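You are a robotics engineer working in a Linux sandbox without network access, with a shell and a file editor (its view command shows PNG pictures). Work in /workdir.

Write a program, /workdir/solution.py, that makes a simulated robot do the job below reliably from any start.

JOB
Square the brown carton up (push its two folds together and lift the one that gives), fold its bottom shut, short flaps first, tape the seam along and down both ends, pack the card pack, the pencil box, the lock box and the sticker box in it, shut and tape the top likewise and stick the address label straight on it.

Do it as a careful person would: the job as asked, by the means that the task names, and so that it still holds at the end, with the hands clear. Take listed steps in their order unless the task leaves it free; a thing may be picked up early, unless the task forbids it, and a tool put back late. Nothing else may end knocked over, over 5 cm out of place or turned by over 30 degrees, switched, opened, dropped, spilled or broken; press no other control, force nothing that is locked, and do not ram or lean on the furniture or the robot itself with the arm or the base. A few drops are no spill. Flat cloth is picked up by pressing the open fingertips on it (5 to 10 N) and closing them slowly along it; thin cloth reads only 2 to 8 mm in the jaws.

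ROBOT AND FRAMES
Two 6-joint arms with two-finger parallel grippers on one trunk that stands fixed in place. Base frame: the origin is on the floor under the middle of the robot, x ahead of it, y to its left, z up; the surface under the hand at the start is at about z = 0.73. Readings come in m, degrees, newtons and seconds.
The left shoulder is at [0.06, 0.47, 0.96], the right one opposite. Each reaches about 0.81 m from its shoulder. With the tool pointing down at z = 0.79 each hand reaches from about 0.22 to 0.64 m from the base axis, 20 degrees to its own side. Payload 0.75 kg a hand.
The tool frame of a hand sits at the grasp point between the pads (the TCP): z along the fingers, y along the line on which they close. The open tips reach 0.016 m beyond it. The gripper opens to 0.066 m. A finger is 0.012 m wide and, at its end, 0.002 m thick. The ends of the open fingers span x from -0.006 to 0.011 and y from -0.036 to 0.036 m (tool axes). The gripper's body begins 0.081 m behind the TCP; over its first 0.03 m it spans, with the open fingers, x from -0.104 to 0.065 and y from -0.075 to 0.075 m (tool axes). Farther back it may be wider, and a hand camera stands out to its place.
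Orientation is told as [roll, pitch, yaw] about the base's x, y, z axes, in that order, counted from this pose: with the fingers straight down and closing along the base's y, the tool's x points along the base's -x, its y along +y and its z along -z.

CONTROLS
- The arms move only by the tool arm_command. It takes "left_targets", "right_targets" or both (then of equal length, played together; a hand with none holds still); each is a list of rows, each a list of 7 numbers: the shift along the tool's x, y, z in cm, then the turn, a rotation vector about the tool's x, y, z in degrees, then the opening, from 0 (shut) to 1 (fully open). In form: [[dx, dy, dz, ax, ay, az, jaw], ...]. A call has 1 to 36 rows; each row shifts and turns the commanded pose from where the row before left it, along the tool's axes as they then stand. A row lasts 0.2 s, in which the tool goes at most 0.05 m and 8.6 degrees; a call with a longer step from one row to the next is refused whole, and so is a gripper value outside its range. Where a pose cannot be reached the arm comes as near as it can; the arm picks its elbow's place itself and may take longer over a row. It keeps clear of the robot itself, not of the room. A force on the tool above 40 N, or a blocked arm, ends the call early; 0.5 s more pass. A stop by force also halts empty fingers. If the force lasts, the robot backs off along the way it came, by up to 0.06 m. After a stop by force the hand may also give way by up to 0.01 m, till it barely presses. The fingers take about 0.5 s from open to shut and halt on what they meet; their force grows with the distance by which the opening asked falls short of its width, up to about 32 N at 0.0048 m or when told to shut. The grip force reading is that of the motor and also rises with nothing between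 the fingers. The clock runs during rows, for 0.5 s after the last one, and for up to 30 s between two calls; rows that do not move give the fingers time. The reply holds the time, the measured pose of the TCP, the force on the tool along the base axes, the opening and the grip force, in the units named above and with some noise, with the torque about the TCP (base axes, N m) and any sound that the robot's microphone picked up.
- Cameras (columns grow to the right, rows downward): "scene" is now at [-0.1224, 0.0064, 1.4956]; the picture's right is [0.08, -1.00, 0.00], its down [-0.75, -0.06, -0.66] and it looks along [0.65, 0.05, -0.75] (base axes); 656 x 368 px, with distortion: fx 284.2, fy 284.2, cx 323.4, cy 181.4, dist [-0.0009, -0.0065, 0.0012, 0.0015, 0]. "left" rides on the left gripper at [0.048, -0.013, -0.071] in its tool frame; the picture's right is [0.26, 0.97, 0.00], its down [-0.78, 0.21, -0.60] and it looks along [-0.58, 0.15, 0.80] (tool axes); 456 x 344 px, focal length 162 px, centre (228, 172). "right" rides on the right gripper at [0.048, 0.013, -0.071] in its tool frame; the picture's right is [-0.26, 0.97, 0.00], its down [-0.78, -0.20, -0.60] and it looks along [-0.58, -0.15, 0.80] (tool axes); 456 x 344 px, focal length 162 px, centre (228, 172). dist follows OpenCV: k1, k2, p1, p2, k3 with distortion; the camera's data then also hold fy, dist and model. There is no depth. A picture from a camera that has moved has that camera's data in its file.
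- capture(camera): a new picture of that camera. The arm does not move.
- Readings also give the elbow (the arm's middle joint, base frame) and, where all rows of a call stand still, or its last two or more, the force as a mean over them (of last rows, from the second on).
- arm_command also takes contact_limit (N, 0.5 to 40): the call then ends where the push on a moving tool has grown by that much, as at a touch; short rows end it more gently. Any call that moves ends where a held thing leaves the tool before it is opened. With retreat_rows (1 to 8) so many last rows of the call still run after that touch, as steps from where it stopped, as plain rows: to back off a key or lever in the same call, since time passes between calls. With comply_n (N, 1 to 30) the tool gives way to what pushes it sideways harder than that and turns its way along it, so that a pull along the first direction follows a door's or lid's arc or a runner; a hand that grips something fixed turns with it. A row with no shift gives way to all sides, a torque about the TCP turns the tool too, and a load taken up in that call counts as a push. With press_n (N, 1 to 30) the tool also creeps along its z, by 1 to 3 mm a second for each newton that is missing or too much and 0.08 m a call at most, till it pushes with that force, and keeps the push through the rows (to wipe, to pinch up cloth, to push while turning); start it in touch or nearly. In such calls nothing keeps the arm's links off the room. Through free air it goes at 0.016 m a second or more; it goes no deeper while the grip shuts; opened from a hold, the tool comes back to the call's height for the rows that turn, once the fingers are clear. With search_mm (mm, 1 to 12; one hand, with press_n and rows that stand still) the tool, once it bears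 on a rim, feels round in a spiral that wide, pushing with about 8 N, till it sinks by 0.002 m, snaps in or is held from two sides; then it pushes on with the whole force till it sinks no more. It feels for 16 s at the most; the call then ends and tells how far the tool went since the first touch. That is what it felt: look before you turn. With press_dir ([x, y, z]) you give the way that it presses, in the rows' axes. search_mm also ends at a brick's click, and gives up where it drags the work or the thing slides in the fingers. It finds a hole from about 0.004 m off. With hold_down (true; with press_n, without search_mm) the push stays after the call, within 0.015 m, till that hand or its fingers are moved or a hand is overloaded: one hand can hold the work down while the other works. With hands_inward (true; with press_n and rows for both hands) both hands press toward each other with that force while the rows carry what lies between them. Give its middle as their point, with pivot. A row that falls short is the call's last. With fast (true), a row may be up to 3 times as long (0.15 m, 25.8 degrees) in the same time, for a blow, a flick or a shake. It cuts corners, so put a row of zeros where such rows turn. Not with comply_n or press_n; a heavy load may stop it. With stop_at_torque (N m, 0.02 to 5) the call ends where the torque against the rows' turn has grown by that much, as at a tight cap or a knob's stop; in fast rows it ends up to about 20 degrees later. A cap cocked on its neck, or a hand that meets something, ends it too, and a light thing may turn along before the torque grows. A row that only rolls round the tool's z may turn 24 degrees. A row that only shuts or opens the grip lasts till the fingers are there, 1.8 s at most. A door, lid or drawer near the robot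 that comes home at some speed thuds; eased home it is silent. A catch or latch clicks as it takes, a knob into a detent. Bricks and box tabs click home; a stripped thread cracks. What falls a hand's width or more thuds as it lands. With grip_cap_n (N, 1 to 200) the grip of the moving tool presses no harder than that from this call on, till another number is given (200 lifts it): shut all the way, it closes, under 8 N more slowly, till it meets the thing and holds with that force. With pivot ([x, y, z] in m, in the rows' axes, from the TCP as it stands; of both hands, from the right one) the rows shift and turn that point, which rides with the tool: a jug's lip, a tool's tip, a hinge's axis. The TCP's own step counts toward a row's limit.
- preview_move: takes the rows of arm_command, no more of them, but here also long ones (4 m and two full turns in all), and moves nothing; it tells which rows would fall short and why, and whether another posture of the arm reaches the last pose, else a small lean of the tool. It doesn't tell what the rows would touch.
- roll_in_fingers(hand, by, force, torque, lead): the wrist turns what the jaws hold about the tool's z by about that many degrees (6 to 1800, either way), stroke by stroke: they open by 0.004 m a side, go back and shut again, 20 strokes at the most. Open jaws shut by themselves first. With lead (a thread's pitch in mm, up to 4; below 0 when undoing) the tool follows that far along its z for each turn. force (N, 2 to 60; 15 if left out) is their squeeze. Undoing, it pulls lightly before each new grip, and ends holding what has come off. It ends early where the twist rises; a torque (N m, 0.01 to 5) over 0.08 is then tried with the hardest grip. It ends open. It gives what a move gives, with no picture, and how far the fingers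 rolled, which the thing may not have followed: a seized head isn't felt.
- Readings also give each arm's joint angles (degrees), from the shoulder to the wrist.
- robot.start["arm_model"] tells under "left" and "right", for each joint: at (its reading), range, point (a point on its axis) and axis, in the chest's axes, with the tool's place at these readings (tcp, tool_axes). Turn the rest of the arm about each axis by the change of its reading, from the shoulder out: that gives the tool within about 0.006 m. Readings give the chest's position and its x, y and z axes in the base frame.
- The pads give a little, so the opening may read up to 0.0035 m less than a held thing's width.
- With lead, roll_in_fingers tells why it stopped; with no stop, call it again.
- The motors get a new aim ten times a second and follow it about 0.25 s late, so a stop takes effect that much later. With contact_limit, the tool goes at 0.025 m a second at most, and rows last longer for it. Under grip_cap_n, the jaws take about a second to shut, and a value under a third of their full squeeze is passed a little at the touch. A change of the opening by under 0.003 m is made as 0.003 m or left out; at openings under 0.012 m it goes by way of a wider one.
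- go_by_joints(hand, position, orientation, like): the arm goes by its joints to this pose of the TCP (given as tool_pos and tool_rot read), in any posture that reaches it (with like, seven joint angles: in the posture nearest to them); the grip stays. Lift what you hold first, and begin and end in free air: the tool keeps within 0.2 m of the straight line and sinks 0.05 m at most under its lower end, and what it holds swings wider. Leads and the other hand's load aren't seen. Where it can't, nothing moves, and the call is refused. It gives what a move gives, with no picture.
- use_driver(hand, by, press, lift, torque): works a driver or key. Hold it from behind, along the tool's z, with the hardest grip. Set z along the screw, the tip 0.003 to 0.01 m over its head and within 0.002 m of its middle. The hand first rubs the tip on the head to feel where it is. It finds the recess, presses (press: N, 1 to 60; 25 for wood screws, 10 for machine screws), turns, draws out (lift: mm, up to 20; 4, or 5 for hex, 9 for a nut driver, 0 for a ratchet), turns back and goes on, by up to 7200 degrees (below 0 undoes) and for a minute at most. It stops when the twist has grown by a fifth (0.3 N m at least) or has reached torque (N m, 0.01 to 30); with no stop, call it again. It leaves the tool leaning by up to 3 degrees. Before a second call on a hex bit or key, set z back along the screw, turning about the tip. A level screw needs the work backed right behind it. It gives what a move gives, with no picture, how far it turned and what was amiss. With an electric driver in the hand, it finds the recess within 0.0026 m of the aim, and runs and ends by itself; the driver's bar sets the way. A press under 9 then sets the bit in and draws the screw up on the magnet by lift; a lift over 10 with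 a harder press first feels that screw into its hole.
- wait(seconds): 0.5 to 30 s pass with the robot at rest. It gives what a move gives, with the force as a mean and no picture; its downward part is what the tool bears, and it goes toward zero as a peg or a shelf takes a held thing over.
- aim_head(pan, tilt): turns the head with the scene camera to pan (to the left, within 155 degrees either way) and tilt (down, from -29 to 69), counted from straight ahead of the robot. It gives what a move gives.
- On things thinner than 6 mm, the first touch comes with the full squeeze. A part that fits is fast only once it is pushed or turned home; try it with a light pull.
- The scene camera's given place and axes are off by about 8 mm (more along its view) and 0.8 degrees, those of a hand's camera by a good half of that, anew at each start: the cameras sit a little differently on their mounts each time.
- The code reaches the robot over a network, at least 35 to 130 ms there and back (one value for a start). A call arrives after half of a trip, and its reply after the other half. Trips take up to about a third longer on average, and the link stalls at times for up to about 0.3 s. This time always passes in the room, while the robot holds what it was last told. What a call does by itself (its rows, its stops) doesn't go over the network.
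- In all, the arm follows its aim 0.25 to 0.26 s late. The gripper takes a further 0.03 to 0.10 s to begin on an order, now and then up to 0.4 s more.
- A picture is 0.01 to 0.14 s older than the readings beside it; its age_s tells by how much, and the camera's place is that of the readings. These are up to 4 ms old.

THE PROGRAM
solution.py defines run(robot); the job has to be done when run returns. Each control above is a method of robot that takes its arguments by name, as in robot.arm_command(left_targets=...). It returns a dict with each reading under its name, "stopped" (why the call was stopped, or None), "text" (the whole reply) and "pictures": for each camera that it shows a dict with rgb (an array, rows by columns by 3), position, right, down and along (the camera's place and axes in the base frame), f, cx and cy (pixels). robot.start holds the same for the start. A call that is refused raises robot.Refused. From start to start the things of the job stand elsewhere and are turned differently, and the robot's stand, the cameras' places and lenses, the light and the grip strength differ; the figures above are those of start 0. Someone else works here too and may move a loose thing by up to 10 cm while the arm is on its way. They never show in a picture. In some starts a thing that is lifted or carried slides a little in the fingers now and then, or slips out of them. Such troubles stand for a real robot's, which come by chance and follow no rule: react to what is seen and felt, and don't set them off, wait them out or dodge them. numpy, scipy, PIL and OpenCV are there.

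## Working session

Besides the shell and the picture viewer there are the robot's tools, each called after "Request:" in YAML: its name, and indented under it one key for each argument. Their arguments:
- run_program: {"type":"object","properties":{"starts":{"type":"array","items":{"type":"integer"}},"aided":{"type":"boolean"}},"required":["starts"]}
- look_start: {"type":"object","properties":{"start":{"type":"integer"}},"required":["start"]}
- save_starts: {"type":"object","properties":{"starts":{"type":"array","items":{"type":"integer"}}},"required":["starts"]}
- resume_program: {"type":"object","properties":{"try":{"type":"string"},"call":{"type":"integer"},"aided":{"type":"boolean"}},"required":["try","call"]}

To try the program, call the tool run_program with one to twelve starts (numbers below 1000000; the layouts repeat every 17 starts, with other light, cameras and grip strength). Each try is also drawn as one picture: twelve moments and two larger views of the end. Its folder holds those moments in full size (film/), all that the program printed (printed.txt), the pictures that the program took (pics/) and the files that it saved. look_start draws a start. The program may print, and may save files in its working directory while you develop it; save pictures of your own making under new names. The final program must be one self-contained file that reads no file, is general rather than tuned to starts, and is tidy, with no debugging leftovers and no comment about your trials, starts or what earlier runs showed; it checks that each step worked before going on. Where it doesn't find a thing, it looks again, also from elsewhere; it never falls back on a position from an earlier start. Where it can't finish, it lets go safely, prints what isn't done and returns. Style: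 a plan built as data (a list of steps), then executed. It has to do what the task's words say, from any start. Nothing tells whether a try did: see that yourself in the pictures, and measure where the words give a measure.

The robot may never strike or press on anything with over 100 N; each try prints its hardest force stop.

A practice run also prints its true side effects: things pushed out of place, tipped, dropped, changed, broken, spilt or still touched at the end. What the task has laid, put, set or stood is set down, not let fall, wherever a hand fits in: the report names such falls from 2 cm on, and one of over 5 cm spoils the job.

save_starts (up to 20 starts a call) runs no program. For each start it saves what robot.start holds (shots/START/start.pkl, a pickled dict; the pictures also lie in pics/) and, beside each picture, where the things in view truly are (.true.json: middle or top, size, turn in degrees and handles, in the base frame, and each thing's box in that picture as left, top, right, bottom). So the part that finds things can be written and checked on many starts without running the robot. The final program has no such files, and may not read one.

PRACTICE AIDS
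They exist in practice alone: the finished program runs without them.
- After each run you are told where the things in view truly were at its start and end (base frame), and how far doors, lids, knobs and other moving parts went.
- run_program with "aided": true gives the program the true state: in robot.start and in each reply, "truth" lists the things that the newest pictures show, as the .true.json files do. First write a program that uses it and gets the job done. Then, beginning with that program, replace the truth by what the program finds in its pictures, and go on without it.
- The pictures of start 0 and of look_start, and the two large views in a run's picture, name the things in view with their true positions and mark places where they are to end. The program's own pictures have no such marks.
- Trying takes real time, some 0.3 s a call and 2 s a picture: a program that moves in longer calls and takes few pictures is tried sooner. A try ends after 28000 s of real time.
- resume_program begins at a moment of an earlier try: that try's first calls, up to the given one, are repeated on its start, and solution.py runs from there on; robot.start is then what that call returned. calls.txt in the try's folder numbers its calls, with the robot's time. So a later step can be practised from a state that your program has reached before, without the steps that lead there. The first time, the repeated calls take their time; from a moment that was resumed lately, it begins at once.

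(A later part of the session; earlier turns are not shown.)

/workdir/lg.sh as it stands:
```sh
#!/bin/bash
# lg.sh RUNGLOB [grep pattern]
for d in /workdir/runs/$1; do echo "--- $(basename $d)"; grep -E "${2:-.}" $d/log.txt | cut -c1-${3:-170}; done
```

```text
truly, at the start (base frame, m): brown carton middle [0.387, -0.125, 0.732], turned -90.0 degrees; card pack middle [0.268, 0.144, 0.742], turned -98.0 degrees; brown carton inside top [0.347, -0.125, 0.808], turned -90.0 degrees; pencil box middle [0.395, 0.068, 0.739], turned -7.0 degrees; lock box middle [0.321, 0.248, 0.746], turned 62.0 degrees; sticker box middle [0.466, 0.265, 0.744], turned -93.0 degrees; address label middle [0.53, 0.11, 0.806], turned -90.0 degrees; brown carton left bottom flap middle [0.307, -0.095, 0.738], turned to 0.0 degrees (shut 90.0, open 0.0); brown carton front bottom flap middle [0.303, -0.125, 0.732], turned to 0.0 degrees (shut 90.0, open 0.0); brown carton left wall middle [0.387, -0.095, 0.738], turned to 2.0 degrees (shut 90.0, open 0.0); brown carton back bottom flap middle [0.303, -0.275, 0.741], turned to 0.0 degrees (shut 90.0, open 0.0); brown carton back wall middle [0.387, -0.275, 0.741], turned to 178.0 degrees (shut 90.0, open 0.0); brown carton left top flap middle [0.467, -0.095, 0.738], turned to 0.0 degrees (shut 90.0, open 0.0); brown carton front top flap middle [0.471, -0.125, 0.732], turned to 0.0 degrees (shut 90.0, open 0.0); brown carton back top flap middle [0.471, -0.275, 0.741], turned to 0.0 degrees (shut 90.0, open 0.0); label feeder middle [0.583, 0.11, 0.767], turned -90.0 degrees
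truly, at the end (base frame, m): address label middle [0.53, 0.11, 0.805], turned -90.0 degrees; brown carton back top flap middle [0.338, -0.14, 0.823], turned to 90.1 degrees (shut 90.0, open 0.0); brown carton back wall middle [0.316, -0.172, 0.777], turned to 92.6 degrees (shut 90.0, open 0.0); red tape gun middle [0.409, -0.522, 0.759], turned 11.0 degrees; brown carton right wall middle [0.445, -0.167, 0.777], turned to 87.4 degrees (shut 90.0, open 0.0); brown carton front top flap middle [0.376, -0.073, 0.823], turned to 90.3 degrees (shut 90.0, open 0.0); brown carton left top flap middle [0.301, -0.066, 0.819], turned to 90.0 degrees (shut 90.0, open 0.0); brown carton left wall middle [0.269, -0.046, 0.777], turned to 87.4 degrees (shut 90.0, open 0.0); label feeder middle [0.583, 0.11, 0.767], turned -90.0 degrees
truly, parts that move: brown carton left bottom flap turns from 90 (shut) to 0 (open) degrees: 0 at the start, -1.7 to 109.6 on the way, 89.7 at the end; brown carton front bottom flap turns from 90 (shut) to 0 (open) degrees: 0 at the start, -12.8 to 90.3 on the way, 90 at the end; brown carton left wall turns from 90 (shut) to 0 (open) degrees: 2 at the start, 2 to 135 on the way, 87.4 at the end; brown carton back bottom flap turns from 90 (shut) to 0 (open) degrees: 0 at the start, -12 to 90.3 on the way, 90 at the end; brown carton back wall turns from 90 (shut) to 0 (open) degrees: 178 at the start, 45 to 178 on the way, 92.6 at the end; brown carton left top flap turns from 90 (shut) to 0 (open) degrees: 0 at the start, -0.4 to 112.3 on the way, 90 at the end; brown carton front top flap turns from 90 (shut) to 0 (open) degrees: 0 at the start, -59.1 to 90.3 on the way, 90.3 at the end; brown carton back top flap turns from 90 (shut) to 0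 (open) degrees: 0 at the start, -53.9 to 90.3 on the way, 90.1 at the end

start 57: the program ran to its end; ended at 888 s after 506 calls; force stops 0; side effects: none; picture: runs/121_start57/film.png
truly, at the start (base frame, m): card pack middle [0.413, 0.239, 0.742], turned 15.0 degrees; brown carton inside top [0.474, -0.18, 0.808], turned -103.0 degrees; pencil box middle [0.509, 0.035, 0.739], turned -113.0 degrees; lock box middle [0.508, 0.134, 0.746], turned 0.0 degrees; sticker box middle [0.314, 0.01, 0.744], turned -122.0 degrees; address label middle [0.601, 0.111, 0.806], turned -60.0 degrees; brown carton back bottom flap middle [0.397, -0.316, 0.741], turned to 0.0 degrees (shut 90.0, open 0.0); brown carton front bottom flap middle [0.431, -0.17, 0.732], turned to 0.0 degrees (shut 90.0, open 0.0); brown carton left bottom flap middle [0.442, -0.142, 0.738], turned to 0.0 degrees (shut 90.0, open 0.0); brown carton back wall middle [0.478, -0.335, 0.741], turned to 178.0 degrees (shut 90.0, open 0.0); brown carton left wall middle [0.52, -0.16, 0.738], turned to 2.0 degrees (shut 90.0, open 0.0); label feeder middle [0.647, 0.138, 0.767], turned -60.0 degrees; brown carton back top flap middle [0.56, -0.355, 0.741], turned to 0.0 degrees (shut 90.0, open 0.0); brown carton left top flap middle [0.597, -0.179, 0.738], turned to 0.0 degrees (shut 90.0, open 0.0); brown carton front top flap middle [0.594, -0.209, 0.732], turned to 0.0 degrees (shut 90.0, open 0.0)
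truly, at the end (base frame, m): brown carton middle [0.403, -0.032, 0.777], turned -36.0 degrees; address label middle [0.384, -0.067, 0.825], turned -125.0 degrees; brown carton back top flap middle [0.341, -0.129, 0.823], turned to 90.3 degrees (shut 90.0, open 0.0); brown carton right top flap middle [0.416, -0.137, 0.819], turned to 90.0 degrees (shut 90.0, open 0.0); brown carton back wall middle [0.319, -0.16, 0.777], turned to 92.6 degrees (shut 90.0, open 0.0); brown carton right wall middle [0.448, -0.158, 0.777], turned to 87.4 degrees (shut 90.0, open 0.0); brown carton front top flap middle [0.381, -0.063, 0.823], turned to 90.3 degrees (shut 90.0, open 0.0); brown carton left top flap middle [0.306, -0.055, 0.819], turned to 90.0 degrees (shut 90.0, open 0.0); red tape gun middle [0.479, -0.609, 0.759], turned 12.0 degrees; brown carton left wall middle [0.274, -0.034, 0.777], turned to 87.4 degrees (shut 90.0, open 0.0); label feeder middle [0.646, 0.138, 0.767], turned -60.0 degrees; carton leaflet middle [0.744, -0.262, 0.863], turned -97.0 degrees
truly, parts that move: brown carton back bottom flap turns from 90 (shut) to 0 (open) degrees: 0 at the start, -12.6 to 90.3 on the way, 90 at the end; brown carton front bottom flap turns from 90 (shut) to 0 (open) degrees: 0 at the start, -12.1 to 90.3 on the way, 90 at the end; brown carton left bottom flap turns from 90 (shut) to 0 (open) degrees: 0 at the start, -3.4 to 111.5 on the way, 89.7 at the end; brown carton back wall turns from 90 (shut) to 0 (open) degrees: 178 at the start, 45 to 178 on the way, 92.6 at the end; brown carton left wall turns from 90 (shut) to 0 (open) degrees: 2 at the start, 2 to 135 on the way, 87.4 at the end; brown carton back top flap turns from 90 (shut) to 0 (open) degrees: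 0 at the start, -58.7 to 90.3 on the way, 90.3 at the end; brown carton left top flap turns from 90 (shut) to 0 (open) degrees: 0 at the start, -2.5 to 111.6 on the way, 90 at the end; brown carton front top flap turns from 90 (shut) to 0 (open) degrees: 0 at the start, -63 to 90.4 on the way, 90.3 at the end

start 58: the program ran to its end; ended at 528 s after 252 calls; force stops 1, the hardest at 44 N; side effects: none; picture: runs/121_start58/film.png
truly, at the start (base frame, m): brown carton middle [0.437, -0.225, 0.732], turned -90.0 degrees; card pack middle [0.388, -0.025, 0.742], turned -67.0 degrees; brown carton inside top [0.397, -0.225, 0.808], turned -90.0 degrees; pencil box middle [0.51, -0.033, 0.739], turned 86.0 degrees; lock box middle [0.345, 0.16, 0.746], turned -77.0 degrees; sticker box middle [0.44, 0.176, 0.744], turned -127.0 degrees; address label middle [0.58, 0.01, 0.806], turned -90.0 degrees; label feeder middle [0.633, 0.01, 0.767], turned -90.0 degrees; brown carton left bottom flap middle [0.357, -0.195, 0.738], turned to 0.0 degrees (shut 90.0, open 0.0); brown carton front bottom flap middle [0.353, -0.225, 0.732], turned to 0.0 degrees (shut 90.0, open 0.0); brown carton left wall middle [0.437, -0.195, 0.738], turned to 2.0 degrees (shut 90.0, open 0.0); brown carton back bottom flap middle [0.353, -0.375, 0.741], turned to 0.0 degrees (shut 90.0, open 0.0); brown carton back wall middle [0.437, -0.375, 0.741], turned to 178.0 degrees (shut 90.0, open 0.0); brown carton left top flap middle [0.517, -0.195, 0.738], turned to 0.0 degrees (shut 90.0, open 0.0); brown carton front top flap middle [0.521, -0.225, 0.732], turned to 0.0 degrees (shut 90.0, open 0.0); brown carton back top flap middle [0.521, -0.375, 0.741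], turned to 0.0 degrees (shut 90.0, open 0.0)
truly, at the end (base frame, m): brown carton middle [0.298, -0.192, 0.851], turned -19.0 degrees; card pack middle [0.54, 0.235, 0.742], turned -178.0 degrees; brown carton inside top [0.323, -0.119, 0.891], turned -19.0 degrees; pencil box middle [0.491, 0.098, 0.739], turned 61.0 degrees; lock box middle [0.365, 0.249, 0.746], turned -180.0 degrees; sticker box middle [0.44, 0.176, 0.744], turned -127.0 degrees; address label middle [0.58, 0.01, 0.806], turned -90.0 degrees; brown carton front bottom flap middle [0.302, -0.18, 0.933], turned to 19.2 degrees (shut 90.0, open 0.0); brown carton right bottom flap middle [0.389, -0.141, 0.896], turned to 84.6 degrees (shut 90.0, open 0.0); brown carton front top flap middle [0.3, -0.186, 0.767], turned to 8.8 degrees (shut 90.0, open 0.0); brown carton left bottom flap middle [0.258, -0.097, 0.898], turned to 83.0 degrees (shut 90.0, open 0.0); brown carton back bottom flap middle [0.344, -0.062, 0.932], turned to 25.4 degrees (shut 90.0, open 0.0); brown carton right top flap middle [0.425, -0.153, 0.771], turned to 0.3 degrees (shut 90.0, open 0.0); brown carton left wall middle [0.223, -0.085, 0.851], turned to 89.4 degrees (shut 90.0, open 0.0); brown carton back wall middle [0.349, -0.047, 0.851], turned to 90.6 degrees (shut 90.0, open 0.0); brown carton left top flap middle [0.223, -0.084, 0.771], turned to -0.1 degrees (shut 90.0, open 0.0)
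truly, parts that move: brown carton left bottom flap turns from 90 (shut) to 0 (open) degrees: 0 at the start, -2.7 to 113.6 on the way, 83 at the end; brown carton front bottom flap turns from 90 (shut) to 0 (open) degrees: 0 at the start, -14.2 to 39.6 on the way, 19.2 at the end; brown carton left wall turns from 90 (shut) to 0 (open) degrees: 2 at the start, 2 to 135 on the way, 89.4 at the end; brown carton back bottom flap turns from 90 (shut) to 0 (open) degrees: 0 at the start, -10.7 to 49.2 on the way, 25.4 at the end; brown carton back wall turns from 90 (shut) to 0 (open) degrees: 178 at the start, 45 to 178 on the way, 90.6 at the end; brown carton left top flap turns from 90 (shut) to 0 (open) degrees: 0 at the start, -0.5 to 0 on the way, -0.1 at the end; brown carton front top flap turns from 90 (shut) to 0 (open) degrees: 0 at the start, 0 to 19.8 on the way, 8.8 at the end; brown carton back top flap turns from 90 (shut) to 0 (open) degrees: 0 at the start, -1.8 to 3.2 on the way, 2.4 at the end

start 59: the program ran to its end; ended at 880 s after 520 calls; force stops 0; side effects: none; picture: runs/121_start59/film.png
truly, at the start (base frame, m): card pack middle [0.426, 0.295, 0.742], turned -21.0 degrees; brown carton inside top [0.447, -0.125, 0.808], turned -90.0 degrees; pencil box middle [0.541, 0.098, 0.739], turned 105.0 degrees; lock box middle [0.379, 0.031, 0.746], turned -77.0 degrees; sticker box middle [0.402, 0.201, 0.744], turned -108.0 degrees; address label middle [0.63, 0.11, 0.806], turned -90.0 degrees; brown carton left bottom flap middle [0.407, -0.095, 0.738], turned to 0.0 degrees (shut 90.0, open 0.0); brown carton front bottom flap middle [0.403, -0.125, 0.732], turned to 0.0 degrees (shut 90.0, open 0.0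); brown carton back bottom flap middle [0.403, -0.275, 0.741], turned to 0.0 degrees (shut 90.0, open 0.0); brown carton left wall middle [0.487, -0.095, 0.738], turned to 2.0 degrees (shut 90.0, open 0.0); brown carton back wall middle [0.487, -0.275, 0.741], turned to 178.0 degrees (shut 90.0, open 0.0); brown carton left top flap middle [0.567, -0.095, 0.738], turned to 0.0 degrees (shut 90.0, open 0.0); brown carton front top flap middle [0.571, -0.125, 0.732], turned to 0.0 degrees (shut 90.0, open 0.0); brown carton back top flap middle [0.571, -0.275, 0.741], turned to 0.0 degrees (shut 90.0, open 0.0); label feeder middle [0.683, 0.11, 0.767], turned -90.0 degrees
truly, at the end (base frame, m): brown carton middle [0.437, -0.019, 0.777], turned -37.0 degrees; address label middle [0.415, -0.058, 0.825], turned -128.0 degrees; brown carton back top flap middle [0.373, -0.116, 0.823], turned to 90.2 degrees (shut 90.0, open 0.0); brown carton back wall middle [0.351, -0.146, 0.777], turned to 92.6 degrees (shut 90.0, open 0.0); brown carton right top flap middle [0.448, -0.125, 0.819], turned to 90.0 degrees (shut 90.0, open 0.0); brown carton right wall middle [0.479, -0.147, 0.777], turned to 87.4 degrees (shut 90.0, open 0.0); red tape gun middle [0.508, -0.525, 0.759], turned 11.0 degrees; brown carton front top flap middle [0.414, -0.05, 0.823], turned to 90.3 degrees (shut 90.0, open 0.0); brown carton left top flap middle [0.34, -0.04, 0.819], turned to 90.0 degrees (shut 90.0, open 0.0); brown carton left wall middle [0.308, -0.019, 0.777], turned to 87.4 degrees (shut 90.0, open 0.0)
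truly, parts that move: brown carton left bottom flap turns from 90 (shut) to 0 (open) degrees: 0 at the start, -1.8 to 108.7 on the way, 89.7 at the end; brown carton front bottom flap turns from 90 (shut) to 0 (open) degrees: 0 at the start, -12.6 to 90.3 on the way, 90 at the end; brown carton back bottom flap turns from 90 (shut) to 0 (open) degrees: 0 at the start, -14.7 to 90.3 on the way, 90 at the end; brown carton left wall turns from 90 (shut) to 0 (open) degrees: 2 at the start, 2 to 135 on the way, 87.4 at the end; brown carton back wall turns from 90 (shut) to 0 (open) degrees: 178 at the start, 45 to 178 on the way, 92.6 at the end; brown carton left top flap turns from 90 (shut) to 0 (open) degrees: 0 at the start, -1.8 to 108.3 on the way, 90 at the end; brown carton front top flap turns from 90 (shut) to 0 (open) degrees: 0 at the start, -62.7 to 90.3 on the way, 90.3 at the end; brown carton back top flap turns from 90 (shut) to 0 (open) degrees: 0 at the start, -55.6 to 90.3 on the way, 90.2 at the end

start 60: the program ran to its end; ended at 529 s after 313 calls; force stops 0; side effects: none; picture: runs/121_start60/film.png
truly, at the start (base frame, m): card pack middle [0.446, 0.098, 0.742], turned 72.0 degrees; brown carton inside top [0.373, -0.123, 0.808], turned -111.0 degrees; pencil box middle [0.336, 0.124, 0.739], turned 105.0 degrees; lock box middle [0.489, 0.228, 0.746], turned 178.0 degrees; sticker box middle [0.289, 0.298, 0.744], turned -57.0 degrees; address label middle [0.526, 0.091, 0.806], turned -101.0 degrees; brown carton left bottom flap middle [0.346, -0.08, 0.738], turned to 0.0 degrees (shut 90.0, open 0.0); brown carton front bottom flap middle [0.332, -0.107, 0.732], turned to 0.0 degrees (shut 90.0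, open 0.0); brown carton left wall middle [0.421, -0.109, 0.738], turned to 2.0 degrees (shut 90.0, open 0.0); brown carton back bottom flap middle [0.279, -0.247, 0.741], turned to 0.0 degrees (shut 90.0, open 0.0); brown carton left top flap middle [0.496, -0.137, 0.738], turned to 0.0 degrees (shut 90.0, open 0.0); brown carton back wall middle [0.357, -0.277, 0.741], turned to 178.0 degrees (shut 90.0, open 0.0); brown carton front top flap middle [0.489, -0.167, 0.732], turned to 0.0 degrees (shut 90.0, open 0.0); brown carton back top flap middle [0.436, -0.307, 0.741], turned to 0.0 degrees (shut 90.0, open 0.0); label feeder middle [0.578, 0.081, 0.767], turned -101.0 degrees
truly, at the end (base frame, m): brown carton middle [0.325, -0.163, 0.851], turned -30.0 degrees; card pack middle [0.525, 0.348, 0.742], turned 1.0 degrees; brown carton inside top [0.363, -0.096, 0.891], turned -30.0 degrees; pencil box middle [0.386, 0.348, 0.739], turned -1.0 degrees; lock box middle [0.489, 0.228, 0.746], turned 178.0 degrees; sticker box middle [0.289, 0.298, 0.744], turned -57.0 degrees; address label middle [0.526, 0.091, 0.805], turned -101.0 degrees; brown carton front bottom flap middle [0.344, -0.13, 0.897], turned to 90.1 degrees (shut 90.0, open 0.0); brown carton front top flap middle [0.325, -0.163, 0.768], turned to -0.6 degrees (shut 90.0, open 0.0); brown carton back bottom flap middle [0.388, -0.066, 0.897], turned to 90.2 degrees (shut 90.0, open 0.0); brown carton left bottom flap middle [0.306, -0.065, 0.893], turned to 89.9 degrees (shut 90.0, open 0.0); red tape gun middle [0.422, -0.565, 0.759], turned 23.0 degrees; brown carton right top flap middle [0.458, -0.151, 0.772], turned to 0.4 degrees (shut 90.0, open 0.0); brown carton left wall middle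 [0.273, -0.045, 0.851], turned to 87.5 degrees (shut 90.0, open 0.0); brown carton back wall middle [0.407, -0.033, 0.851], turned to 92.5 degrees (shut 90.0, open 0.0); brown carton left top flap middle [0.273, -0.045, 0.772], turned to -0.0 degrees (shut 90.0, open 0.0)
truly, parts that move: brown carton left bottom flap turns from 90 (shut) to 0 (open) degrees: 0 at the start, -0.9 to 111.5 on the way, 89.9 at the end; brown carton front bottom flap turns from 90 (shut) to 0 (open) degrees: 0 at the start, -12.3 to 90.3 on the way, 90.1 at the end; brown carton left wall turns from 90 (shut) to 0 (open) degrees: 2 at the start, 2 to 135 on the way, 87.5 at the end; brown carton back bottom flap turns from 90 (shut) to 0 (open) degrees: 0 at the start, -13 to 90.3 on the way, 90.2 at the end; brown carton left top flap turns from 90 (shut) to 0 (open) degrees: 0 at the start, 0 to 0 on the way, -0 at the end; brown carton back wall turns from 90 (shut) to 0 (open) degrees: 178 at the start, 45 to 178 on the way, 92.5 at the end; brown carton front top flap turns from 90 (shut) to 0 (open) degrees: 0 at the start, -1.5 to 7.7 on the way, -0.6 at the end; brown carton back top flap turns from 90 (shut) to 0 (open) degrees: 0 at the start, -1.6 to 6 on the way, 1.9 at the end

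start 61: the program ran to its end; ended at 667 s after 408 calls; force stops 1, the hardest at 41 N; side effects: none; picture: runs/121_start61/film.png
truly, at the start (base frame, m): card pack middle [0.396, 0.122, 0.742], turned 142.0 degrees; brown carton inside top [0.278, -0.132, 0.808], turned -70.0 degrees; pencil box middle [0.384, 0.336, 0.739], turned -3.0 degrees; lock box middle [0.345, 0.268, 0.746], turned 172.0 degrees; sticker box middle [0.587, 0.023, 0.744], turned 108.0 degrees; address label middle [0.533, 0.146, 0.806], turned -81.0 degrees; brown carton left wall middle [0.304, -0.09, 0.738], turned to 2.0 degrees (shut 90.0, open 0.0); brown carton left top flap middle [0.379, -0.062, 0.738], turned to 0.0 degrees (shut 90.0, open 0.0); brown carton left bottom flap middle [0.229, -0.118, 0.738], turned to 0.0 degrees (shut 90.0, open 0.0); brown carton front top flap middle [0.394, -0.089, 0.732], turned to 0.0 degrees (shut 90.0, open 0.0); brown carton front bottom flap middle [0.236, -0.147, 0.732], turned to 0.0 degrees (shut 90.0, open 0.0); brown carton back wall middle [0.367, -0.259, 0.741], turned to 178.0 degrees (shut 90.0, open 0.0); brown carton back top flap middle [0.445, -0.23, 0.741], turned to 0.0 degrees (shut 90.0, open 0.0); brown carton back bottom flap middle [0.288, -0.288, 0.741], turned to 0.0 degrees (shut 90.0, open 0.0); label feeder middle [0.585, 0.154, 0.767], turned -81.0 degrees
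truly, at the end (base frame, m): brown carton middle [0.424, -0.059, 0.777], turned -120.0 degrees; card pack middle [0.376, 0.018, 0.749], turned 60.0 degrees; brown carton inside top [0.357, -0.02, 0.738], turned -120.0 degrees; pencil box middle [0.326, -0.068, 0.746], turned -120.0 degrees; lock box middle [0.33, -0.062, 0.771], turned 60.0 degrees; sticker box middle [0.587, 0.023, 0.744], turned 108.0 degrees; address label middle [0.533, 0.146, 0.806], turned -81.0 degrees; brown carton right top flap middle [0.302, -0.115, 0.857], turned to 0.7 degrees (shut 90.0, open 0.0); red tape gun middle [0.43, -0.507, 0.759], turned 4.0 degrees; brown carton left top flap middle [0.409, 0.07, 0.857], turned to -0.4 degrees (shut 90.0, open 0.0); brown carton right wall middle [0.302, -0.116, 0.777], turned to 87.4 degrees (shut 90.0, open 0.0); brown carton front top flap middle [0.439, -0.067, 0.857], turned to -27.4 degrees (shut 90.0, open 0.0); brown carton left wall middle [0.409, 0.07, 0.777], turned to 87.4 degrees (shut 90.0, open 0.0); brown carton back top flap middle [0.274, 0.02, 0.858], turned to -23.9 degrees (shut 90.0, open 0.0); brown carton right bottom flap middle [0.32, -0.082, 0.736], turned to 89.9 degrees (shut 90.0, open 0.0); label feeder middle [0.585, 0.154, 0.767], turned -81.0 degrees
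truly, parts that move: brown carton left wall turns from 90 (shut) to 0 (open) degrees: 2 at the start, 2 to 135 on the way, 87.4 at the end; brown carton left top flap turns from 90 (shut) to 0 (open) degrees: 0 at the start, -0.4 to 0 on the way, -0.4 at the end; brown carton left bottom flap turns from 90 (shut) to 0 (open) degrees: 0 at the start, -3.2 to 107.9 on the way, 89.9 at the end; brown carton front top flap turns from 90 (shut) to 0 (open) degrees: 0 at the start, -59.2 to 8.7 on the way, -27.4 at the end; brown carton front bottom flap turns from 90 (shut) to 0 (open) degrees: 0 at the start, -13 to 90.3 on the way, 90.2 at the end; brown carton back wall turns from 90 (shut) to 0 (open) degrees: 178 at the start, 45 to 178 on the way, 92.6 at the end; brown carton back top flap turns from 90 (shut) to 0 (open) degrees: 0 at the start, -53 to 5.4 on the way, -23.9 at the end; brown carton back bottom flap turns from 90 (shut) to 0 (open) degrees: 0 at the start, -12.1 to 90.3 on the way, 90.2 at the end

start 62: the program ran to its end; ended at 837 s after 492 calls; force stops 1, the hardest at 48 N; side effects: none; picture: runs/121_start62/film.png
truly, at the start (base frame, m): brown carton middle [0.326, -0.064, 0.732], turned -88.0 degrees; card pack middle [0.43, 0.313, 0.742], turned 121.0 degrees; brown carton inside top [0.286, -0.066, 0.808], turned -88.0 degrees; pencil box middle [0.443, 0.17, 0.739], turned 156.0 degrees; lock box middle [0.32, 0.303, 0.746], turned -75.0 degrees; sticker box middle [0.286, 0.12, 0.744], turned -159.0 degrees; address label middle [0.551, 0.196, 0.806], turned -93.0 degrees; brown carton left bottom flap middle [0.245, -0.037, 0.738], turned to 0.0 degrees (shut 90.0, open 0.0); brown carton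 left wall middle [0.325, -0.034, 0.738], turned to 2.0 degrees (shut 90.0, open 0.0); brown carton front bottom flap middle [0.242, -0.068, 0.732], turned to 0.0 degrees (shut 90.0, open 0.0); label feeder middle [0.604, 0.193, 0.767], turned -93.0 degrees; brown carton back bottom flap middle [0.248, -0.217, 0.741], turned to 0.0 degrees (shut 90.0, open 0.0); brown carton left top flap middle [0.404, -0.031, 0.738], turned to 0.0 degrees (shut 90.0, open 0.0); brown carton back wall middle [0.331, -0.214, 0.741], turned to 178.0 degrees (shut 90.0, open 0.0); brown carton front top flap middle [0.41, -0.061, 0.732], turned to 0.0 degrees (shut 90.0, open 0.0); brown carton back top flap middle [0.415, -0.211, 0.741], turned to 0.0 degrees (shut 90.0, open 0.0)
truly, at the end (base frame, m): brown carton middle [0.416, -0.02, 0.777], turned -44.0 degrees; address label middle [0.388, -0.053, 0.826], turned -135.0 degrees; red tape gun middle [0.445, -0.384, 0.759], turned 9.0 degrees; brown carton right top flap middle [0.414, -0.126, 0.819], turned to 90.0 degrees (shut 90.0, open 0.0); brown carton back top flap middle [0.341, -0.108, 0.823], turned to 90.0 degrees (shut 90.0, open 0.0); brown carton back wall middle [0.315, -0.135, 0.777], turned to 92.6 degrees (shut 90.0, open 0.0); brown carton right wall middle [0.443, -0.151, 0.777], turned to 87.4 degrees (shut 90.0, open 0.0); brown carton front top flap middle [0.39, -0.047, 0.823], turned to 90.3 degrees (shut 90.0, open 0.0); brown carton left top flap middle [0.317, -0.029, 0.819], turned to 90.0 degrees (shut 90.0, open 0.0); label feeder middle [0.604, 0.193, 0.767], turned -93.0 degrees; brown carton left wall middle [0.288, -0.004, 0.777], turned to 87.4 degrees (shut 90.0, open 0.0)
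truly, parts that move: brown carton left bottom flap turns from 90 (shut) to 0 (open) degrees: 0 at the start, -3.2 to 108.5 on the way, 89.7 at the end; brown carton left wall turns from 90 (shut) to 0 (open) degrees: 2 at the start, 2 to 135 on the way, 87.4 at the end; brown carton front bottom flap turns from 90 (shut) to 0 (open) degrees: 0 at the start, -13.5 to 90.3 on the way, 90 at the end; brown carton back bottom flap turns from 90 (shut) to 0 (open) degrees: 0 at the start, -10.9 to 90.3 on the way, 90 at the end; brown carton left top flap turns from 90 (shut) to 0 (open) degrees: 0 at the start, -2.4 to 109.8 on the way, 90 at the end; brown carton back wall turns from 90 (shut) to 0 (open) degrees: 178 at the start, 45 to 178 on the way, 92.6 at the end; brown carton front top flap turns from 90 (shut) to 0 (open) degrees: 0 at the start, -55.2 to 90.3 on the way, 90.3 at the end; brown carton back top flap turns from 90 (shut) to 0 (open) degrees: 0 at the start, -55.3 to 90 on the way, 90 at the end

start 63: the program ran to its end; ended at 575 s after 334 calls; force stops 0; side effects: none; picture: runs/121_start63/film.png
truly, at the start (base frame, m): brown carton middle [0.387, -0.075, 0.732], turned -90.0 degrees; card pack middle [0.282, 0.125, 0.742], turned -87.0 degrees; brown carton inside top [0.347, -0.075, 0.808], turned -90.0 degrees; pencil box middle [0.469, 0.301, 0.739], turned 163.0 degrees; lock box middle [0.365, 0.3, 0.746], turned 152.0 degrees; sticker box middle [0.468, 0.176, 0.744], turned 128.0 degrees; address label middle [0.53, 0.16, 0.806], turned -90.0 degrees; label feeder middle [0.583, 0.16, 0.767], turned -90.0 degrees; brown carton left bottom flap middle [0.307, -0.045, 0.738], turned to 0.0 degrees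 (shut 90.0, open 0.0); brown carton front bottom flap middle [0.303, -0.075, 0.732], turned to 0.0 degrees (shut 90.0, open 0.0); brown carton left wall middle [0.387, -0.045, 0.738], turned to 2.0 degrees (shut 90.0, open 0.0); brown carton left top flap middle [0.467, -0.045, 0.738], turned to 0.0 degrees (shut 90.0, open 0.0); brown carton back bottom flap middle [0.303, -0.225, 0.741], turned to 0.0 degrees (shut 90.0, open 0.0); brown carton back wall middle [0.387, -0.225, 0.741], turned to 178.0 degrees (shut 90.0, open 0.0); brown carton front top flap middle [0.471, -0.075, 0.732], turned to 0.0 degrees (shut 90.0, open 0.0); brown carton back top flap middle [0.471, -0.225, 0.741], turned to 0.0 degrees (shut 90.0, open 0.0)
truly, at the end (base frame, m): brown carton middle [0.328, -0.146, 0.851], turned -26.0 degrees; card pack middle [0.505, 0.389, 0.742], turned -179.0 degrees; brown carton inside top [0.362, -0.077, 0.891], turned -26.0 degrees; pencil box middle [0.469, 0.301, 0.739], turned 163.0 degrees; lock box middle [0.365, 0.3, 0.746], turned 152.0 degrees; sticker box middle [0.307, 0.403, 0.744], turned 91.0 degrees; address label middle [0.53, 0.16, 0.806], turned -90.0 degrees; brown carton front bottom flap middle [0.345, -0.112, 0.897], turned to 90.0 degrees (shut 90.0, open 0.0); red tape gun middle [0.422, -0.473, 0.759], turned 11.0 degrees; brown carton front top flap middle [0.328, -0.147, 0.768], turned to -0.2 degrees (shut 90.0, open 0.0); brown carton left bottom flap middle [0.302, -0.05, 0.893], turned to 90.0 degrees (shut 90.0, open 0.0); brown carton back bottom flap middle [0.385, -0.046, 0.897], turned to 90.3 degrees (shut 90.0, open 0.0); brown carton right top flap middle [0.46, -0.126, 0.772], turned to 0.3 degrees (shut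 90.0, open 0.0); brown carton left wall middle [0.269, -0.032, 0.851], turned to 87.5 degrees (shut 90.0, open 0.0); brown carton back wall middle [0.401, -0.011, 0.851], turned to 92.5 degrees (shut 90.0, open 0.0); label feeder middle [0.583, 0.16, 0.767], turned -90.0 degrees
truly, parts that move: brown carton left bottom flap turns from 90 (shut) to 0 (open) degrees: 0 at the start, -1.9 to 109.3 on the way, 90 at the end; brown carton front bottom flap turns from 90 (shut) to 0 (open) degrees: 0 at the start, -13.1 to 90.3 on the way, 90 at the end; brown carton left wall turns from 90 (shut) to 0 (open) degrees: 2 at the start, 2 to 135 on the way, 87.5 at the end; brown carton left top flap turns from 90 (shut) to 0 (open) degrees: 0 at the start, -0.1 to 0 on the way, -0.1 at the end; brown carton back bottom flap turns from 90 (shut) to 0 (open) degrees: 0 at the start, -13 to 90.3 on the way, 90.3 at the end; brown carton back wall turns from 90 (shut) to 0 (open) degrees: 178 at the start, 45 to 178 on the way, 92.5 at the end; brown carton front top flap turns from 90 (shut) to 0 (open) degrees: 0 at the start, -0.4 to 11.9 on the way, -0.2 at the end; brown carton back top flap turns from 90 (shut) to 0 (open) degrees: 0 at the start, -9.5 to 2.5 on the way, 1.9 at the end

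start 65: the program ran to its end; ended at 612 s after 366 calls; force stops 0; side effects: parcel pencils on the floor; parcel pencils was dropped, not set down; picture: runs/121_start65/film.png
truly, at the start (base frame, m): card pack middle [0.382, 0.125, 0.742], turned -87.0 degrees; brown carton inside top [0.447, -0.075, 0.808], turned -90.0 degrees; pencil box middle [0.55, 0.074, 0.739], turned -6.0 degrees; lock box middle [0.482, 0.229, 0.746], turned 33.0 degrees; sticker box middle [0.477, 0.318, 0.744], turned -27.0 degrees; address label middle [0.63, 0.16, 0.806], turned -90.0 degrees; brown carton back bottom flap middle [0.403, -0.225, 0.741], turned to 0.0 degrees (shut 90.0, open 0.0); brown carton front bottom flap middle [0.403, -0.075, 0.732], turned to 0.0 degrees (shut 90.0, open 0.0); brown carton left bottom flap middle [0.407, -0.045, 0.738], turned to 0.0 degrees (shut 90.0, open 0.0); brown carton back wall middle [0.487, -0.225, 0.741], turned to 178.0 degrees (shut 90.0, open 0.0); brown carton left wall middle [0.487, -0.045, 0.738], turned to 2.0 degrees (shut 90.0, open 0.0); brown carton back top flap middle [0.571, -0.225, 0.741], turned to 0.0 degrees (shut 90.0, open 0.0); brown carton left top flap middle [0.567, -0.045, 0.738], turned to 0.0 degrees (shut 90.0, open 0.0); brown carton front top flap middle [0.571, -0.075, 0.732], turned to 0.0 degrees (shut 90.0, open 0.0)
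truly, at the end (base frame, m): brown carton middle [0.428, -0.054, 0.777], turned -120.0 degrees; card pack middle [0.382, 0.028, 0.749], turned 61.0 degrees; brown carton inside top [0.361, -0.016, 0.738], turned -120.0 degrees; lock box middle [0.482, 0.229, 0.746], turned 33.0 degrees; sticker box middle [0.477, 0.318, 0.744], turned -27.0 degrees; address label middle [0.63, 0.16, 0.806], turned -90.0 degrees; brown carton right top flap middle [0.307, -0.111, 0.857], turned to 0.8 degrees (shut 90.0, open 0.0); red tape gun middle [0.508, -0.476, 0.759], turned 11.0 degrees; brown carton left top flap middle [0.413, 0.074, 0.857], turned to -0.5 degrees (shut 90.0, open 0.0); brown carton right wall middle [0.306, -0.112, 0.777], turned to 87.4 degrees (shut 90.0, open 0.0); brown carton front top flap middle [0.442, -0.062, 0.857], turned to -25.7 degrees (shut 90.0, open 0.0); brown carton left wall middle [0.413, 0.074, 0.777], turned to 87.4 degrees (shut 90.0, open 0.0); brown carton back top flap middle [0.277, 0.025, 0.857], turned to -26.5 degrees (shut 90.0, open 0.0); brown carton right bottom flap middle [0.324, -0.078, 0.736], turned to 89.9 degrees (shut 90.0, open 0.0); brown carton back wall middle [0.291, 0.017, 0.777], turned to 92.6 degrees (shut 90.0, open 0.0); brown carton left bottom flap middle [0.395, 0.04, 0.736], turned to 89.9 degrees (shut 90.0, open 0.0)
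truly, parts that move: brown carton back bottom flap turns from 90 (shut) to 0 (open) degrees: 0 at the start, -12.2 to 90.3 on the way, 90.2 at the end; brown carton front bottom flap turns from 90 (shut) to 0 (open) degrees: 0 at the start, -12.9 to 90.3 on the way, 90.1 at the end; brown carton left bottom flap turns from 90 (shut) to 0 (open) degrees: 0 at the start, -0.6 to 112.4 on the way, 89.9 at the end; brown carton back wall turns from 90 (shut) to 0 (open) degrees: 178 at the start, 45 to 178 on the way, 92.6 at the end; brown carton left wall turns from 90 (shut) to 0 (open) degrees: 2 at the start, 2 to 135 on the way, 87.4 at the end; brown carton back top flap turns from 90 (shut) to 0 (open) degrees: 0 at the start, -58 to 1.6 on the way, -26.5 at the end; brown carton left top flap turns from 90 (shut) to 0 (open) degrees: 0 at the start, -0.5 to 0 on the way, -0.5 at the end; brown carton front top flap turns from 90 (shut) to 0 (open) degrees: 0 at the start, -55.6 to 12 on the way, -25.7 at the end
```

```bash
cd /workdir && ./lg.sh '121_*' 'Trouble|Not done|job is done|Traceback|STOP' 150
```

```text
--- 121_start52
The job is done.
--- 121_start53
Trouble in the step 'pack the lock box': the lock box lies where the hand cannot take it for packing
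The job is done.
--- 121_start54
Trouble in the step 'tape the bottom': the carton has given way under the roller
Trouble in the step 'tape the bottom': the carton has given way under the roller
Trouble in the step 'tape the bottom': the carton has given way under the roller
Trouble in the step 'tape the bottom': the carton has given way under the roller
Not done: tape the bottom; put the gun back; check the bottom's strip; keep the room free; turn the carton over; spread its long flaps; pack the card 
--- 121_start55
Trouble in the step 'stick the label on': the label is not in the hand
Trouble in the step 'stick the label on': the label is not in the hand
Trouble in the step 'stick the label on': the label is not in the hand
Trouble in the step 'stick the label on': the label is not in the hand
Not done: stick the label on; rub the label down
--- 121_start57
The job is done.
--- 121_start58
   STOP stopped in row 8 (left hand): the force on the tool passed its limit at 44 N (the readings are from after the 
Trouble in the step 'fold the bottom's long flaps': a flap has jammed
Trouble in the step 'fold the bottom's long flaps': a flap is not between the fingers
Trouble in the step 'fold the bottom's long flaps': the left arm cannot reach [ 0.278 -0.064  0.935] that way
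Trouble in the step 'fold the bottom's long flaps': a flap is not between the fingers
Not done: fold the bottom's long flaps; take the tape gun; tape the bottom; put the gun back; check the bottom's strip; keep the room free; turn the c
--- 121_start59
The job is done.
--- 121_start60
Trouble in the step 'tape the bottom': the carton has given way under the roller
Trouble in the step 'tape the bottom': the carton has given way under the roller
Trouble in the step 'tape the bottom': the carton has given way under the roller
Trouble in the step 'tape the bottom': the carton has given way under the roller
Not done: tape the bottom; put the gun back; check the bottom's strip; keep the room free; turn the carton over; spread its long flaps; pack the card 
--- 121_start61
   STOP stopped in row 5 (left hand): the force on the tool passed its limit at 41 N (the readings are from after the 
Trouble in the step 'pack the sticker box': the sticker box is nowhere to be seen
Trouble in the step 'pack the sticker box': the sticker box is nowhere to be seen
Trouble in the step 'pack the sticker box': the sticker box is nowhere to be seen
Trouble in the step 'pack the sticker box': the sticker box is nowhere to be seen
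Not done: pack the sticker box; fold the top's short flaps; fold the top's long flaps; take the tape gun again; tape the top; put the gun away; check 
--- 121_start62
   STOP stopped in row 4 (left hand): the force on the tool passed its limit at 48 N (the readings are from after the 
Trouble in the step 'make room': a move was stopped by a force
The job is done.
--- 121_start63
Trouble in the step 'tape the bottom': the carton has given way under the roller
Trouble in the step 'tape the bottom': the carton has given way under the roller
Trouble in the step 'tape the bottom': the carton has given way under the roller
Trouble in the step 'tape the bottom': the carton has given way under the roller
Not done: tape the bottom; put the gun back; check the bottom's strip; keep the room free; turn the carton over; spread its long flaps; pack the card 
--- 121_start65
   STOP stopped in row 6 (left hand): the held thing left the tool; the commanded pose is now the measured one
Trouble in the step 'pack the pencil box': what the left hand carried has slipped out of its fingers
Trouble in the step 'pack the pencil box': the pencil box is nowhere to be seen
Trouble in the step 'pack the pencil box': the pencil box is nowhere to be seen
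Trouble in the step 'pack the pencil box': the pencil box is nowhere to be seen
Not done: pack the pencil box; pack the lock box; pack the sticker box; fold the top's short flaps; fold the top's long flaps; take the tape gun again
```

```bash
cd /workdir && for r in 54 60 63; do sed -n '/^== .*take the tape gun/,/Trouble/p' runs/121_start$r/log.txt | cut -c1-170 | grep -v "^   OWN" | tail -22; echo; done
```

```text
#170 F-7 ask 5.2 f 5.9 g 23.0 est -3,-137,-10  
#171 F14 ask 5.2 f 5.8 g 23.3 est -1,-137,9  rip
#172 F36 ask 5.2 f 5.8 g 23.5 est 0,-138,32  rip
#173 347s tape:move r 466,-182,1116 e -1,2,-5 F 1,-1,-7 g 21.8 | rip
#174 348s brace:move l 340,-83,914 e 14,-7,44 F 7,-5,18 g 4.8 | 
#178 351s tape:move r 390,-116,1095 e 0,2,-2 F 1,-0,-2 g 21.8 | 
#179 T-99 ask 4.0 f 5.2 g 21.8 est 0,-96,62  rip
#180 T-81 ask 4.3 f 8.1 g 21.8 est -1,-83,59  
#181 T-63 ask 4.6 f 8.9 g 21.8 est -1,-64,57  rip
#182 T-45 ask 3.0 f 6.6 g 21.8 est 2,-46,58  rip
#183 T-27 ask 3.0 f 6.9 g 21.8 est 1,-28,58  rip
#184 360s hold_down:move l 365,-20,913 e 0,1,-0 F 1,-1,1 g 7.9 | 
#185 362s hold_down:move l 366,-18,911 e 9,-9,37 F 3,-4,20 g 4.3 | 
#186 T-9 ask 4.0 f 7.4 g 21.8 est 1,-11,58  rip
#187 T9 ask 3.1 f 6.5 g 21.8 est -0,8,58  rip
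#188 T27 ask 3.0 f 6.7 g 21.8 est -1,27,58  rip
#189 T45 ask 3.0 f 5.9 g 21.8 est -1,46,58  rip
#190 T63 ask 3.0 f 5.9 g 21.8 est -0,63,59  rip
#191 T81 ask 3.0 f 6.0 g 21.8 est 0,82,59  rip
#192 T99 ask 3.0 f 0.3 g 21.8 est -3,105,54  
#193 T99 ask 4.0 f 0.7 g 21.8 est -4,107,38  
Trouble in the step 'tape the bottom': the carton has given way under the roller

#166 327s brace:move l 338,-71,915 e 17,-5,43 F 8,-5,18 g 5.2 | 
#170 330s tape:move r 380,-94,1107 e -2,3,1 F 4,5,-2 g 21.7 | 
#171 T-99 ask 4.0 f 2.1 g 21.7 est -3,-91,63  
#172 T-99 ask 5.0 f 3.5 g 21.7 est 1,-92,58  rip
#173 T-81 ask 6.0 f 8.3 g 21.7 est 1,-87,58  
#174 T-63 ask 6.1 f 9.7 g 21.8 est -0,-67,58  rip
#175 T-45 ask 4.1 f 5.6 g 21.8 est 1,-44,58  rip
#176 T-27 ask 4.3 f 5.7 g 21.8 est 0,-28,58  
#177 T-27 ask 5.3 f 7.8 g 21.8 est 0,-28,58  
#178 341s hold_down:move l 349,-4,913 e -0,1,-1 F 1,-0,3 g 8.1 | 
#179 342s hold_down:move l 350,-2,911 e 11,-8,34 F 2,-3,22 g 4.6 | 
#180 T-9 ask 4.0 f 5.4 g 21.8 est 1,-8,58  rip
#181 T9 ask 4.3 f 6.5 g 21.8 est -1,9,58  
#182 T9 ask 5.3 f 7.2 g 21.8 est -1,9,58  
#183 T9 ask 6.1 f 9.0 g 21.8 est -0,10,58  
#184 T27 ask 5.8 f 9.0 g 21.8 est 0,26,58  rip
#185 T45 ask 3.8 f 5.7 g 21.8 est -0,45,58  rip
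#186 T63 ask 3.9 f 5.9 g 21.8 est -1,62,59  rip
#187 T81 ask 3.8 f 5.5 g 21.8 est -0,81,59  rip
#188 T99 ask 4.0 f 1.0 g 21.9 est -3,105,52  
#189 T99 ask 5.0 f 1.1 g 21.7 est -5,109,34  
Trouble in the step 'tape the bottom': the carton has given way under the roller

#172 T-81 ask 6.3 f 8.1 g 21.8 est 0,-87,58  
#173 T-63 ask 6.5 f 8.8 g 21.8 est 0,-68,58  rip
#174 T-45 ask 4.7 f 2.4 g 21.8 est -3,-44,59  rip
#175 T-27 ask 5.7 f 6.3 g 21.8 est 1,-27,58  rip
#176 343s hold_down:move l 339,1,914 e -0,1,1 F 0,-0,3 g 8.2 | 
#177 344s hold_down:move l 340,3,913 e 10,-6,34 F -1,-0,23 g 5.1 | 
#178 T-9 ask 4.0 f 4.0 g 21.8 est -1,-5,59  rip
#179 T9 ask 5.0 f 5.7 g 21.8 est 0,10,59  rip
#180 T27 ask 5.1 f 5.9 g 21.8 est 0,27,59  rip
#181 T45 ask 5.0 f 6.5 g 21.8 est 0,45,59  rip
#182 T63 ask 4.6 f 4.2 g 21.8 est -1,63,60  rip
#183 T81 ask 5.5 f 7.4 g 21.8 est -1,79,59  rip
#184 T99 ask 4.6 f 2.2 g 21.8 est -1,103,58  rip
#185 356s tape:move r 119,53,1018 e -2,1,4 F -0,0,-1 g 21.8 | 
#186 359s hold_down:move l 332,-55,918 e 0,0,4 F -2,2,5 g 7.8 | 
#187 361s hold_down:move l 333,-53,916 e 10,-9,43 F -0,-1,25 g 4.7 | 
#188 362s brace:move l 333,-53,915 e 17,-9,50 F 1,-0,30 g 3.9 | 
#189 N36 ask 4.0 f 1.0 g 21.8 est 1,122,41  
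#190 N36 ask 5.0 f 1.7 g 21.8 est 2,111,36  
#191 N36 ask 6.0 f 3.1 g 21.8 est 2,108,36  
#192 N36 ask 7.0 f 3.7 g 21.8 est 2,106,37  rip
Trouble in the step 'tape the bottom': the carton has given way under the roller
```

```bash
cd /workdir && for r in 54 60 63 52 57; do echo "-- $r"; sed -n '/^== .*take the tape gun/,/Trouble\|put the gun/p' runs/121_start$r/log.txt | grep -E "OWN|TRUE|F14|N14|N-7" | cut -c1-200 ; grep -m1 -A1 "given way" runs/121_start$r/log.txt | tail -1 | cut -c1-200; done; for r in 47 48 49 50 51 54 56 57; do echo $r $(grep -E " F14| N14" runs/115_start$r/log.txt | awk '{print $2,$10}'); done
```

```text
-- 54
   TRUE  BBF=90 FBF=87 FTF=4 LBF=90 LW=87 |roller -280,-518,-55 t 18 gz -12,55 H -37,-17,-9 -0,-51,0 M 0.17
   OWN at 370,-116,48 skew 0 flaps 90,90,90,90
#168 F14 ask 4.0 f 4.5 g 22.1 est 1,-133,11  rip
#171 F14 ask 5.2 f 5.8 g 23.3 est -1,-137,9  rip
   TRUE at trouble BBF=90 FBF=90 FTF=2 LBF=90 LW=87 |roller -11,121,38 t 43 gz 1,2 H -42,-14,-9 -2,-49,-0 M 0.20
-- 60
   TRUE  BBF=90 BTF=3 FBF=87 FTF=2 LBF=90 LW=87 |roller -302,-406,-52 t 22 gz -7,56 H -44,-17,-11 0,-49,0 M 0.03
   OWN at 366,-99,58 skew -1 flaps 90,90,90,90
#160 F14 ask 4.0 f 4.1 g 22.0 est 2,-131,14  rip
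#163 F14 ask 6.0 f 6.3 g 23.3 est 0,-134,11  rip
   TRUE at trouble BBF=90 BTF=6 FBF=90 LBF=90 LW=88 |roller -11,123,34 t 46 gz 1,1 H -54,-17,-7 -0,-50,-1 M 0.17
-- 63
   TRUE  BBF=90 FBF=86 FTF=6 LBF=90 LW=87 |roller -285,-360,-54 t 19 gz -10,55 H -57,-23,-13 2,-51,-2 M 0.13
   OWN at 363,-90,61 skew -1 flaps 90,90,90,90
#156 F14 ask 4.0 f 4.2 g 21.8 est 2,-126,13  rip
#161 F14 ask 7.3 f 7.5 g 23.0 est -2,-130,13  rip
   TRUE at trouble BBF=90 BTF=2 FBF=90 LBF=90 LW=88 |roller -4,124,27 t 36 gz -1,1 H -45,-18,-2 2,-52,2 M 0.77
-- 52
   TRUE  BBF=90 BTF=5 FBF=87 LBF=90 LW=87 |roller -405,-462,-67 t 18 gz -16,55 H -44,-20,-7 1,-53,-1 M 0.17
   OWN at 377,-99,61 skew -1 flaps 90,90,90,90
#181 F14 ask 4.0 f 4.4 g 21.8 est 2,-132,14  
#182 F14 ask 5.0 f 4.9 g 22.1 est 3,-130,14  rip
#184 F14 ask 5.6 f 7.2 g 23.0 est -0,-136,11  rip
#217 N14 ask 6.5 f 5.7 g 23.0 est 1,113,20  rip
#218 N-7 ask 6.6 f 3.2 g 23.0 est -0,113,-1  rip
   TRUE  BBF=90 FBF=90 LW=88 |roller -7,162,136 t 57 gz -4,1 H -45,-23,-1 3,-55,5 M 0.27
   OWN at 379,-94,61 skew -2 flaps 90,90,90,90
   TRUE  BTF=87 FBF=90 FTF=90 LBF=90 LTF=90 LW=87 RTF=90 at 384,-104,819 yaw 58 |roller -381,-480,9 t 17 gz -16,55 H -47,-20,-8 -0,-52,0 M 0.18
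   OWN at 381,-106,59 skew 1 flaps 90,90,90,90
#430 F14 ask 4.0 f 3.1 g 21.8 est 2,-129,14  
#431 F14 ask 5.0 f 3.4 g 22.1 est 0,-130,10  rip
#433 F14 ask 6.8 f 5.3 g 23.0 est -3,-133,9  snap, rip, snap, rip
#463 N14 ask 5.8 f 7.2 g 23.0 est 1,120,21  
#464 N14 ask 6.6 f 6.6 g 23.0 est 1,119,21  
#465 N14 ask 7.6 f 7.6 g 23.2 est 1,120,16  
#466 N-7 ask 8.2 f 5.5 g 23.2 est 0,120,-5  rip, snap, rip
   TRUE  BTF=90 FBF=90 FTF=90 LBF=90 LTF=90 LW=87 RTF=90 at 376,-91,819 yaw 59 |roller -2,130,136 t 52 gz -1,1 H -49,-22,-6 0,-52,2 M 0.31
   OWN at 381,-104,59 skew 1 flaps 90,90,90,90
-- 57
   TRUE  BBF=90 BTF=4 FBF=87 FTF=5 LBF=90 LW=87 |roller -302,-503,-43 t 14 gz -7,56 H -41,-14,-8 -0,-45,1 M 0.11
   OWN at 364,-99,58 skew -1 flaps 90,90,90,90
#162 F14 ask 4.0 f 3.7 g 21.8 est 2,-126,11  
#163 F14 ask 5.0 f 4.0 g 21.8 est -1,-123,8  rip
#166 F14 ask 7.0 f 6.8 g 23.3 est -3,-129,8  rip
#196 N14 ask 6.0 f 2.9 g 22.1 est -0,118,8  
#197 N14 ask 7.0 f 6.8 g 22.6 est -0,120,6  
#198 N14 ask 8.0 f 8.5 g 23.5 est 1,121,9  
#199 N-7 ask 8.0 f 7.4 g 23.8 est 2,121,-0  rip
   TRUE  BBF=90 FBF=90 LBF=90 LW=88 |roller -21,149,130 t 55 gz -4,2 H -51,-24,-8 -1,-46,8 M 0.25
   OWN at 367,-96,57 skew -2 flaps 90,90,90,90
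   TRUE  BTF=87 FBF=90 FTF=90 LBF=90 LTF=90 LW=87 RTF=90 at 369,-105,819 yaw 53 |roller -278,-508,40 t 9 gz -3,57 H -38,-14,-4 1,-42,0 M 0.06
   OWN at 365,-102,55 skew 1 flaps 90,90,90,90
#411 F14 ask 4.0 f 3.1 g 21.8 est 2,-128,13  
#412 F14 ask 5.0 f 3.9 g 21.8 est 1,-126,11  rip
#414 F14 ask 6.9 f 6.0 g 22.3 est -2,-125,9  snap, rip
#444 N14 ask 7.0 f 4.7 g 22.1 est 1,114,19  
#445 N14 ask 8.0 f 4.9 g 22.1 est 1,112,16  
#446 N14 ask 9.0 f 5.7 g 22.6 est -0,114,7  rip
#447 N-7 ask 9.1 f 5.8 g 22.8 est -1,114,-5  snap, rip
   TRUE  BTF=90 FBF=90 FTF=90 LBF=90 LTF=90 LW=87 RTF=90 at 362,-95,819 yaw 53 |roller -2,146,130 t 58 gz -2,0 H -47,-24,-6 1,-47,6 M 0.25
   OWN at 366,-101,55 skew 1 flaps 90,90,90,90
47 F14 4,-123,12 F14 1,-124,14 F14 -1,-127,12 N14 1,124,22 N14 1,123,20 N14 1,124,15 N14 2,125,12 F14 4,-129,12 F14 -2,-128,9 N14 0,119,19 N14 1,121,14 N14 1,123,11
48 F14 2,-127,11 F14 1,-127,10 F14 1,-128,9 N14 1,122,19 F14 3,-128,11 F14 0,-126,8 F14 -2,-130,9 N14 -1,114,6
49 F14 3,-122,13 F14 -0,-123,12 F14 -3,-124,10 N14 2,121,18 N14 1,123,10 N14 1,127,9 F14 0,-126,13 F14 0,-124,12 F14 -1,-127,11 N14 -1,115,9 N14 1,120,6 N14 1,120,16
50 F14 2,-125,12 F14 1,-125,11 F14 -1,-131,10 N14 -0,121,13 N14 -0,121,18 F14 0,-127,11 F14 0,-128,10 F14 -1,-130,11 N14 -0,116,22 N14 -1,116,20 N14 -1,115,17 N14 1,117,13
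51 F14 2,-126,15 F14 3,-124,15 F14 -1,-127,10 N14 2,117,9 F14 4,-126,15 F14 -3,-126,9 N14 0,113,14 N14 2,116,8
54 F14 1,-132,12 F14 -1,-134,12 F14 -2,-131,7 N14 1,113,6
56 F14 2,-125,11 F14 0,-122,12 F14 -2,-127,8 N14 0,117,19 N14 0,119,8 F14 -0,-127,10 F14 -0,-124,11 F14 -1,-125,12 F14 -4,-127,9 N14 0,114,20 N14 1,114,15 N14 1,118,9 N14 0,118,12
57 F14 2,-125,12 F14 -2,-121,11 F14 -2,-126,9 N14 0,115,12 N14 1,114,12 N14 2,118,7 F14 1,-127,11 F14 -1,-124,10 F14 -3,-122,10 N14 2,114,21
```

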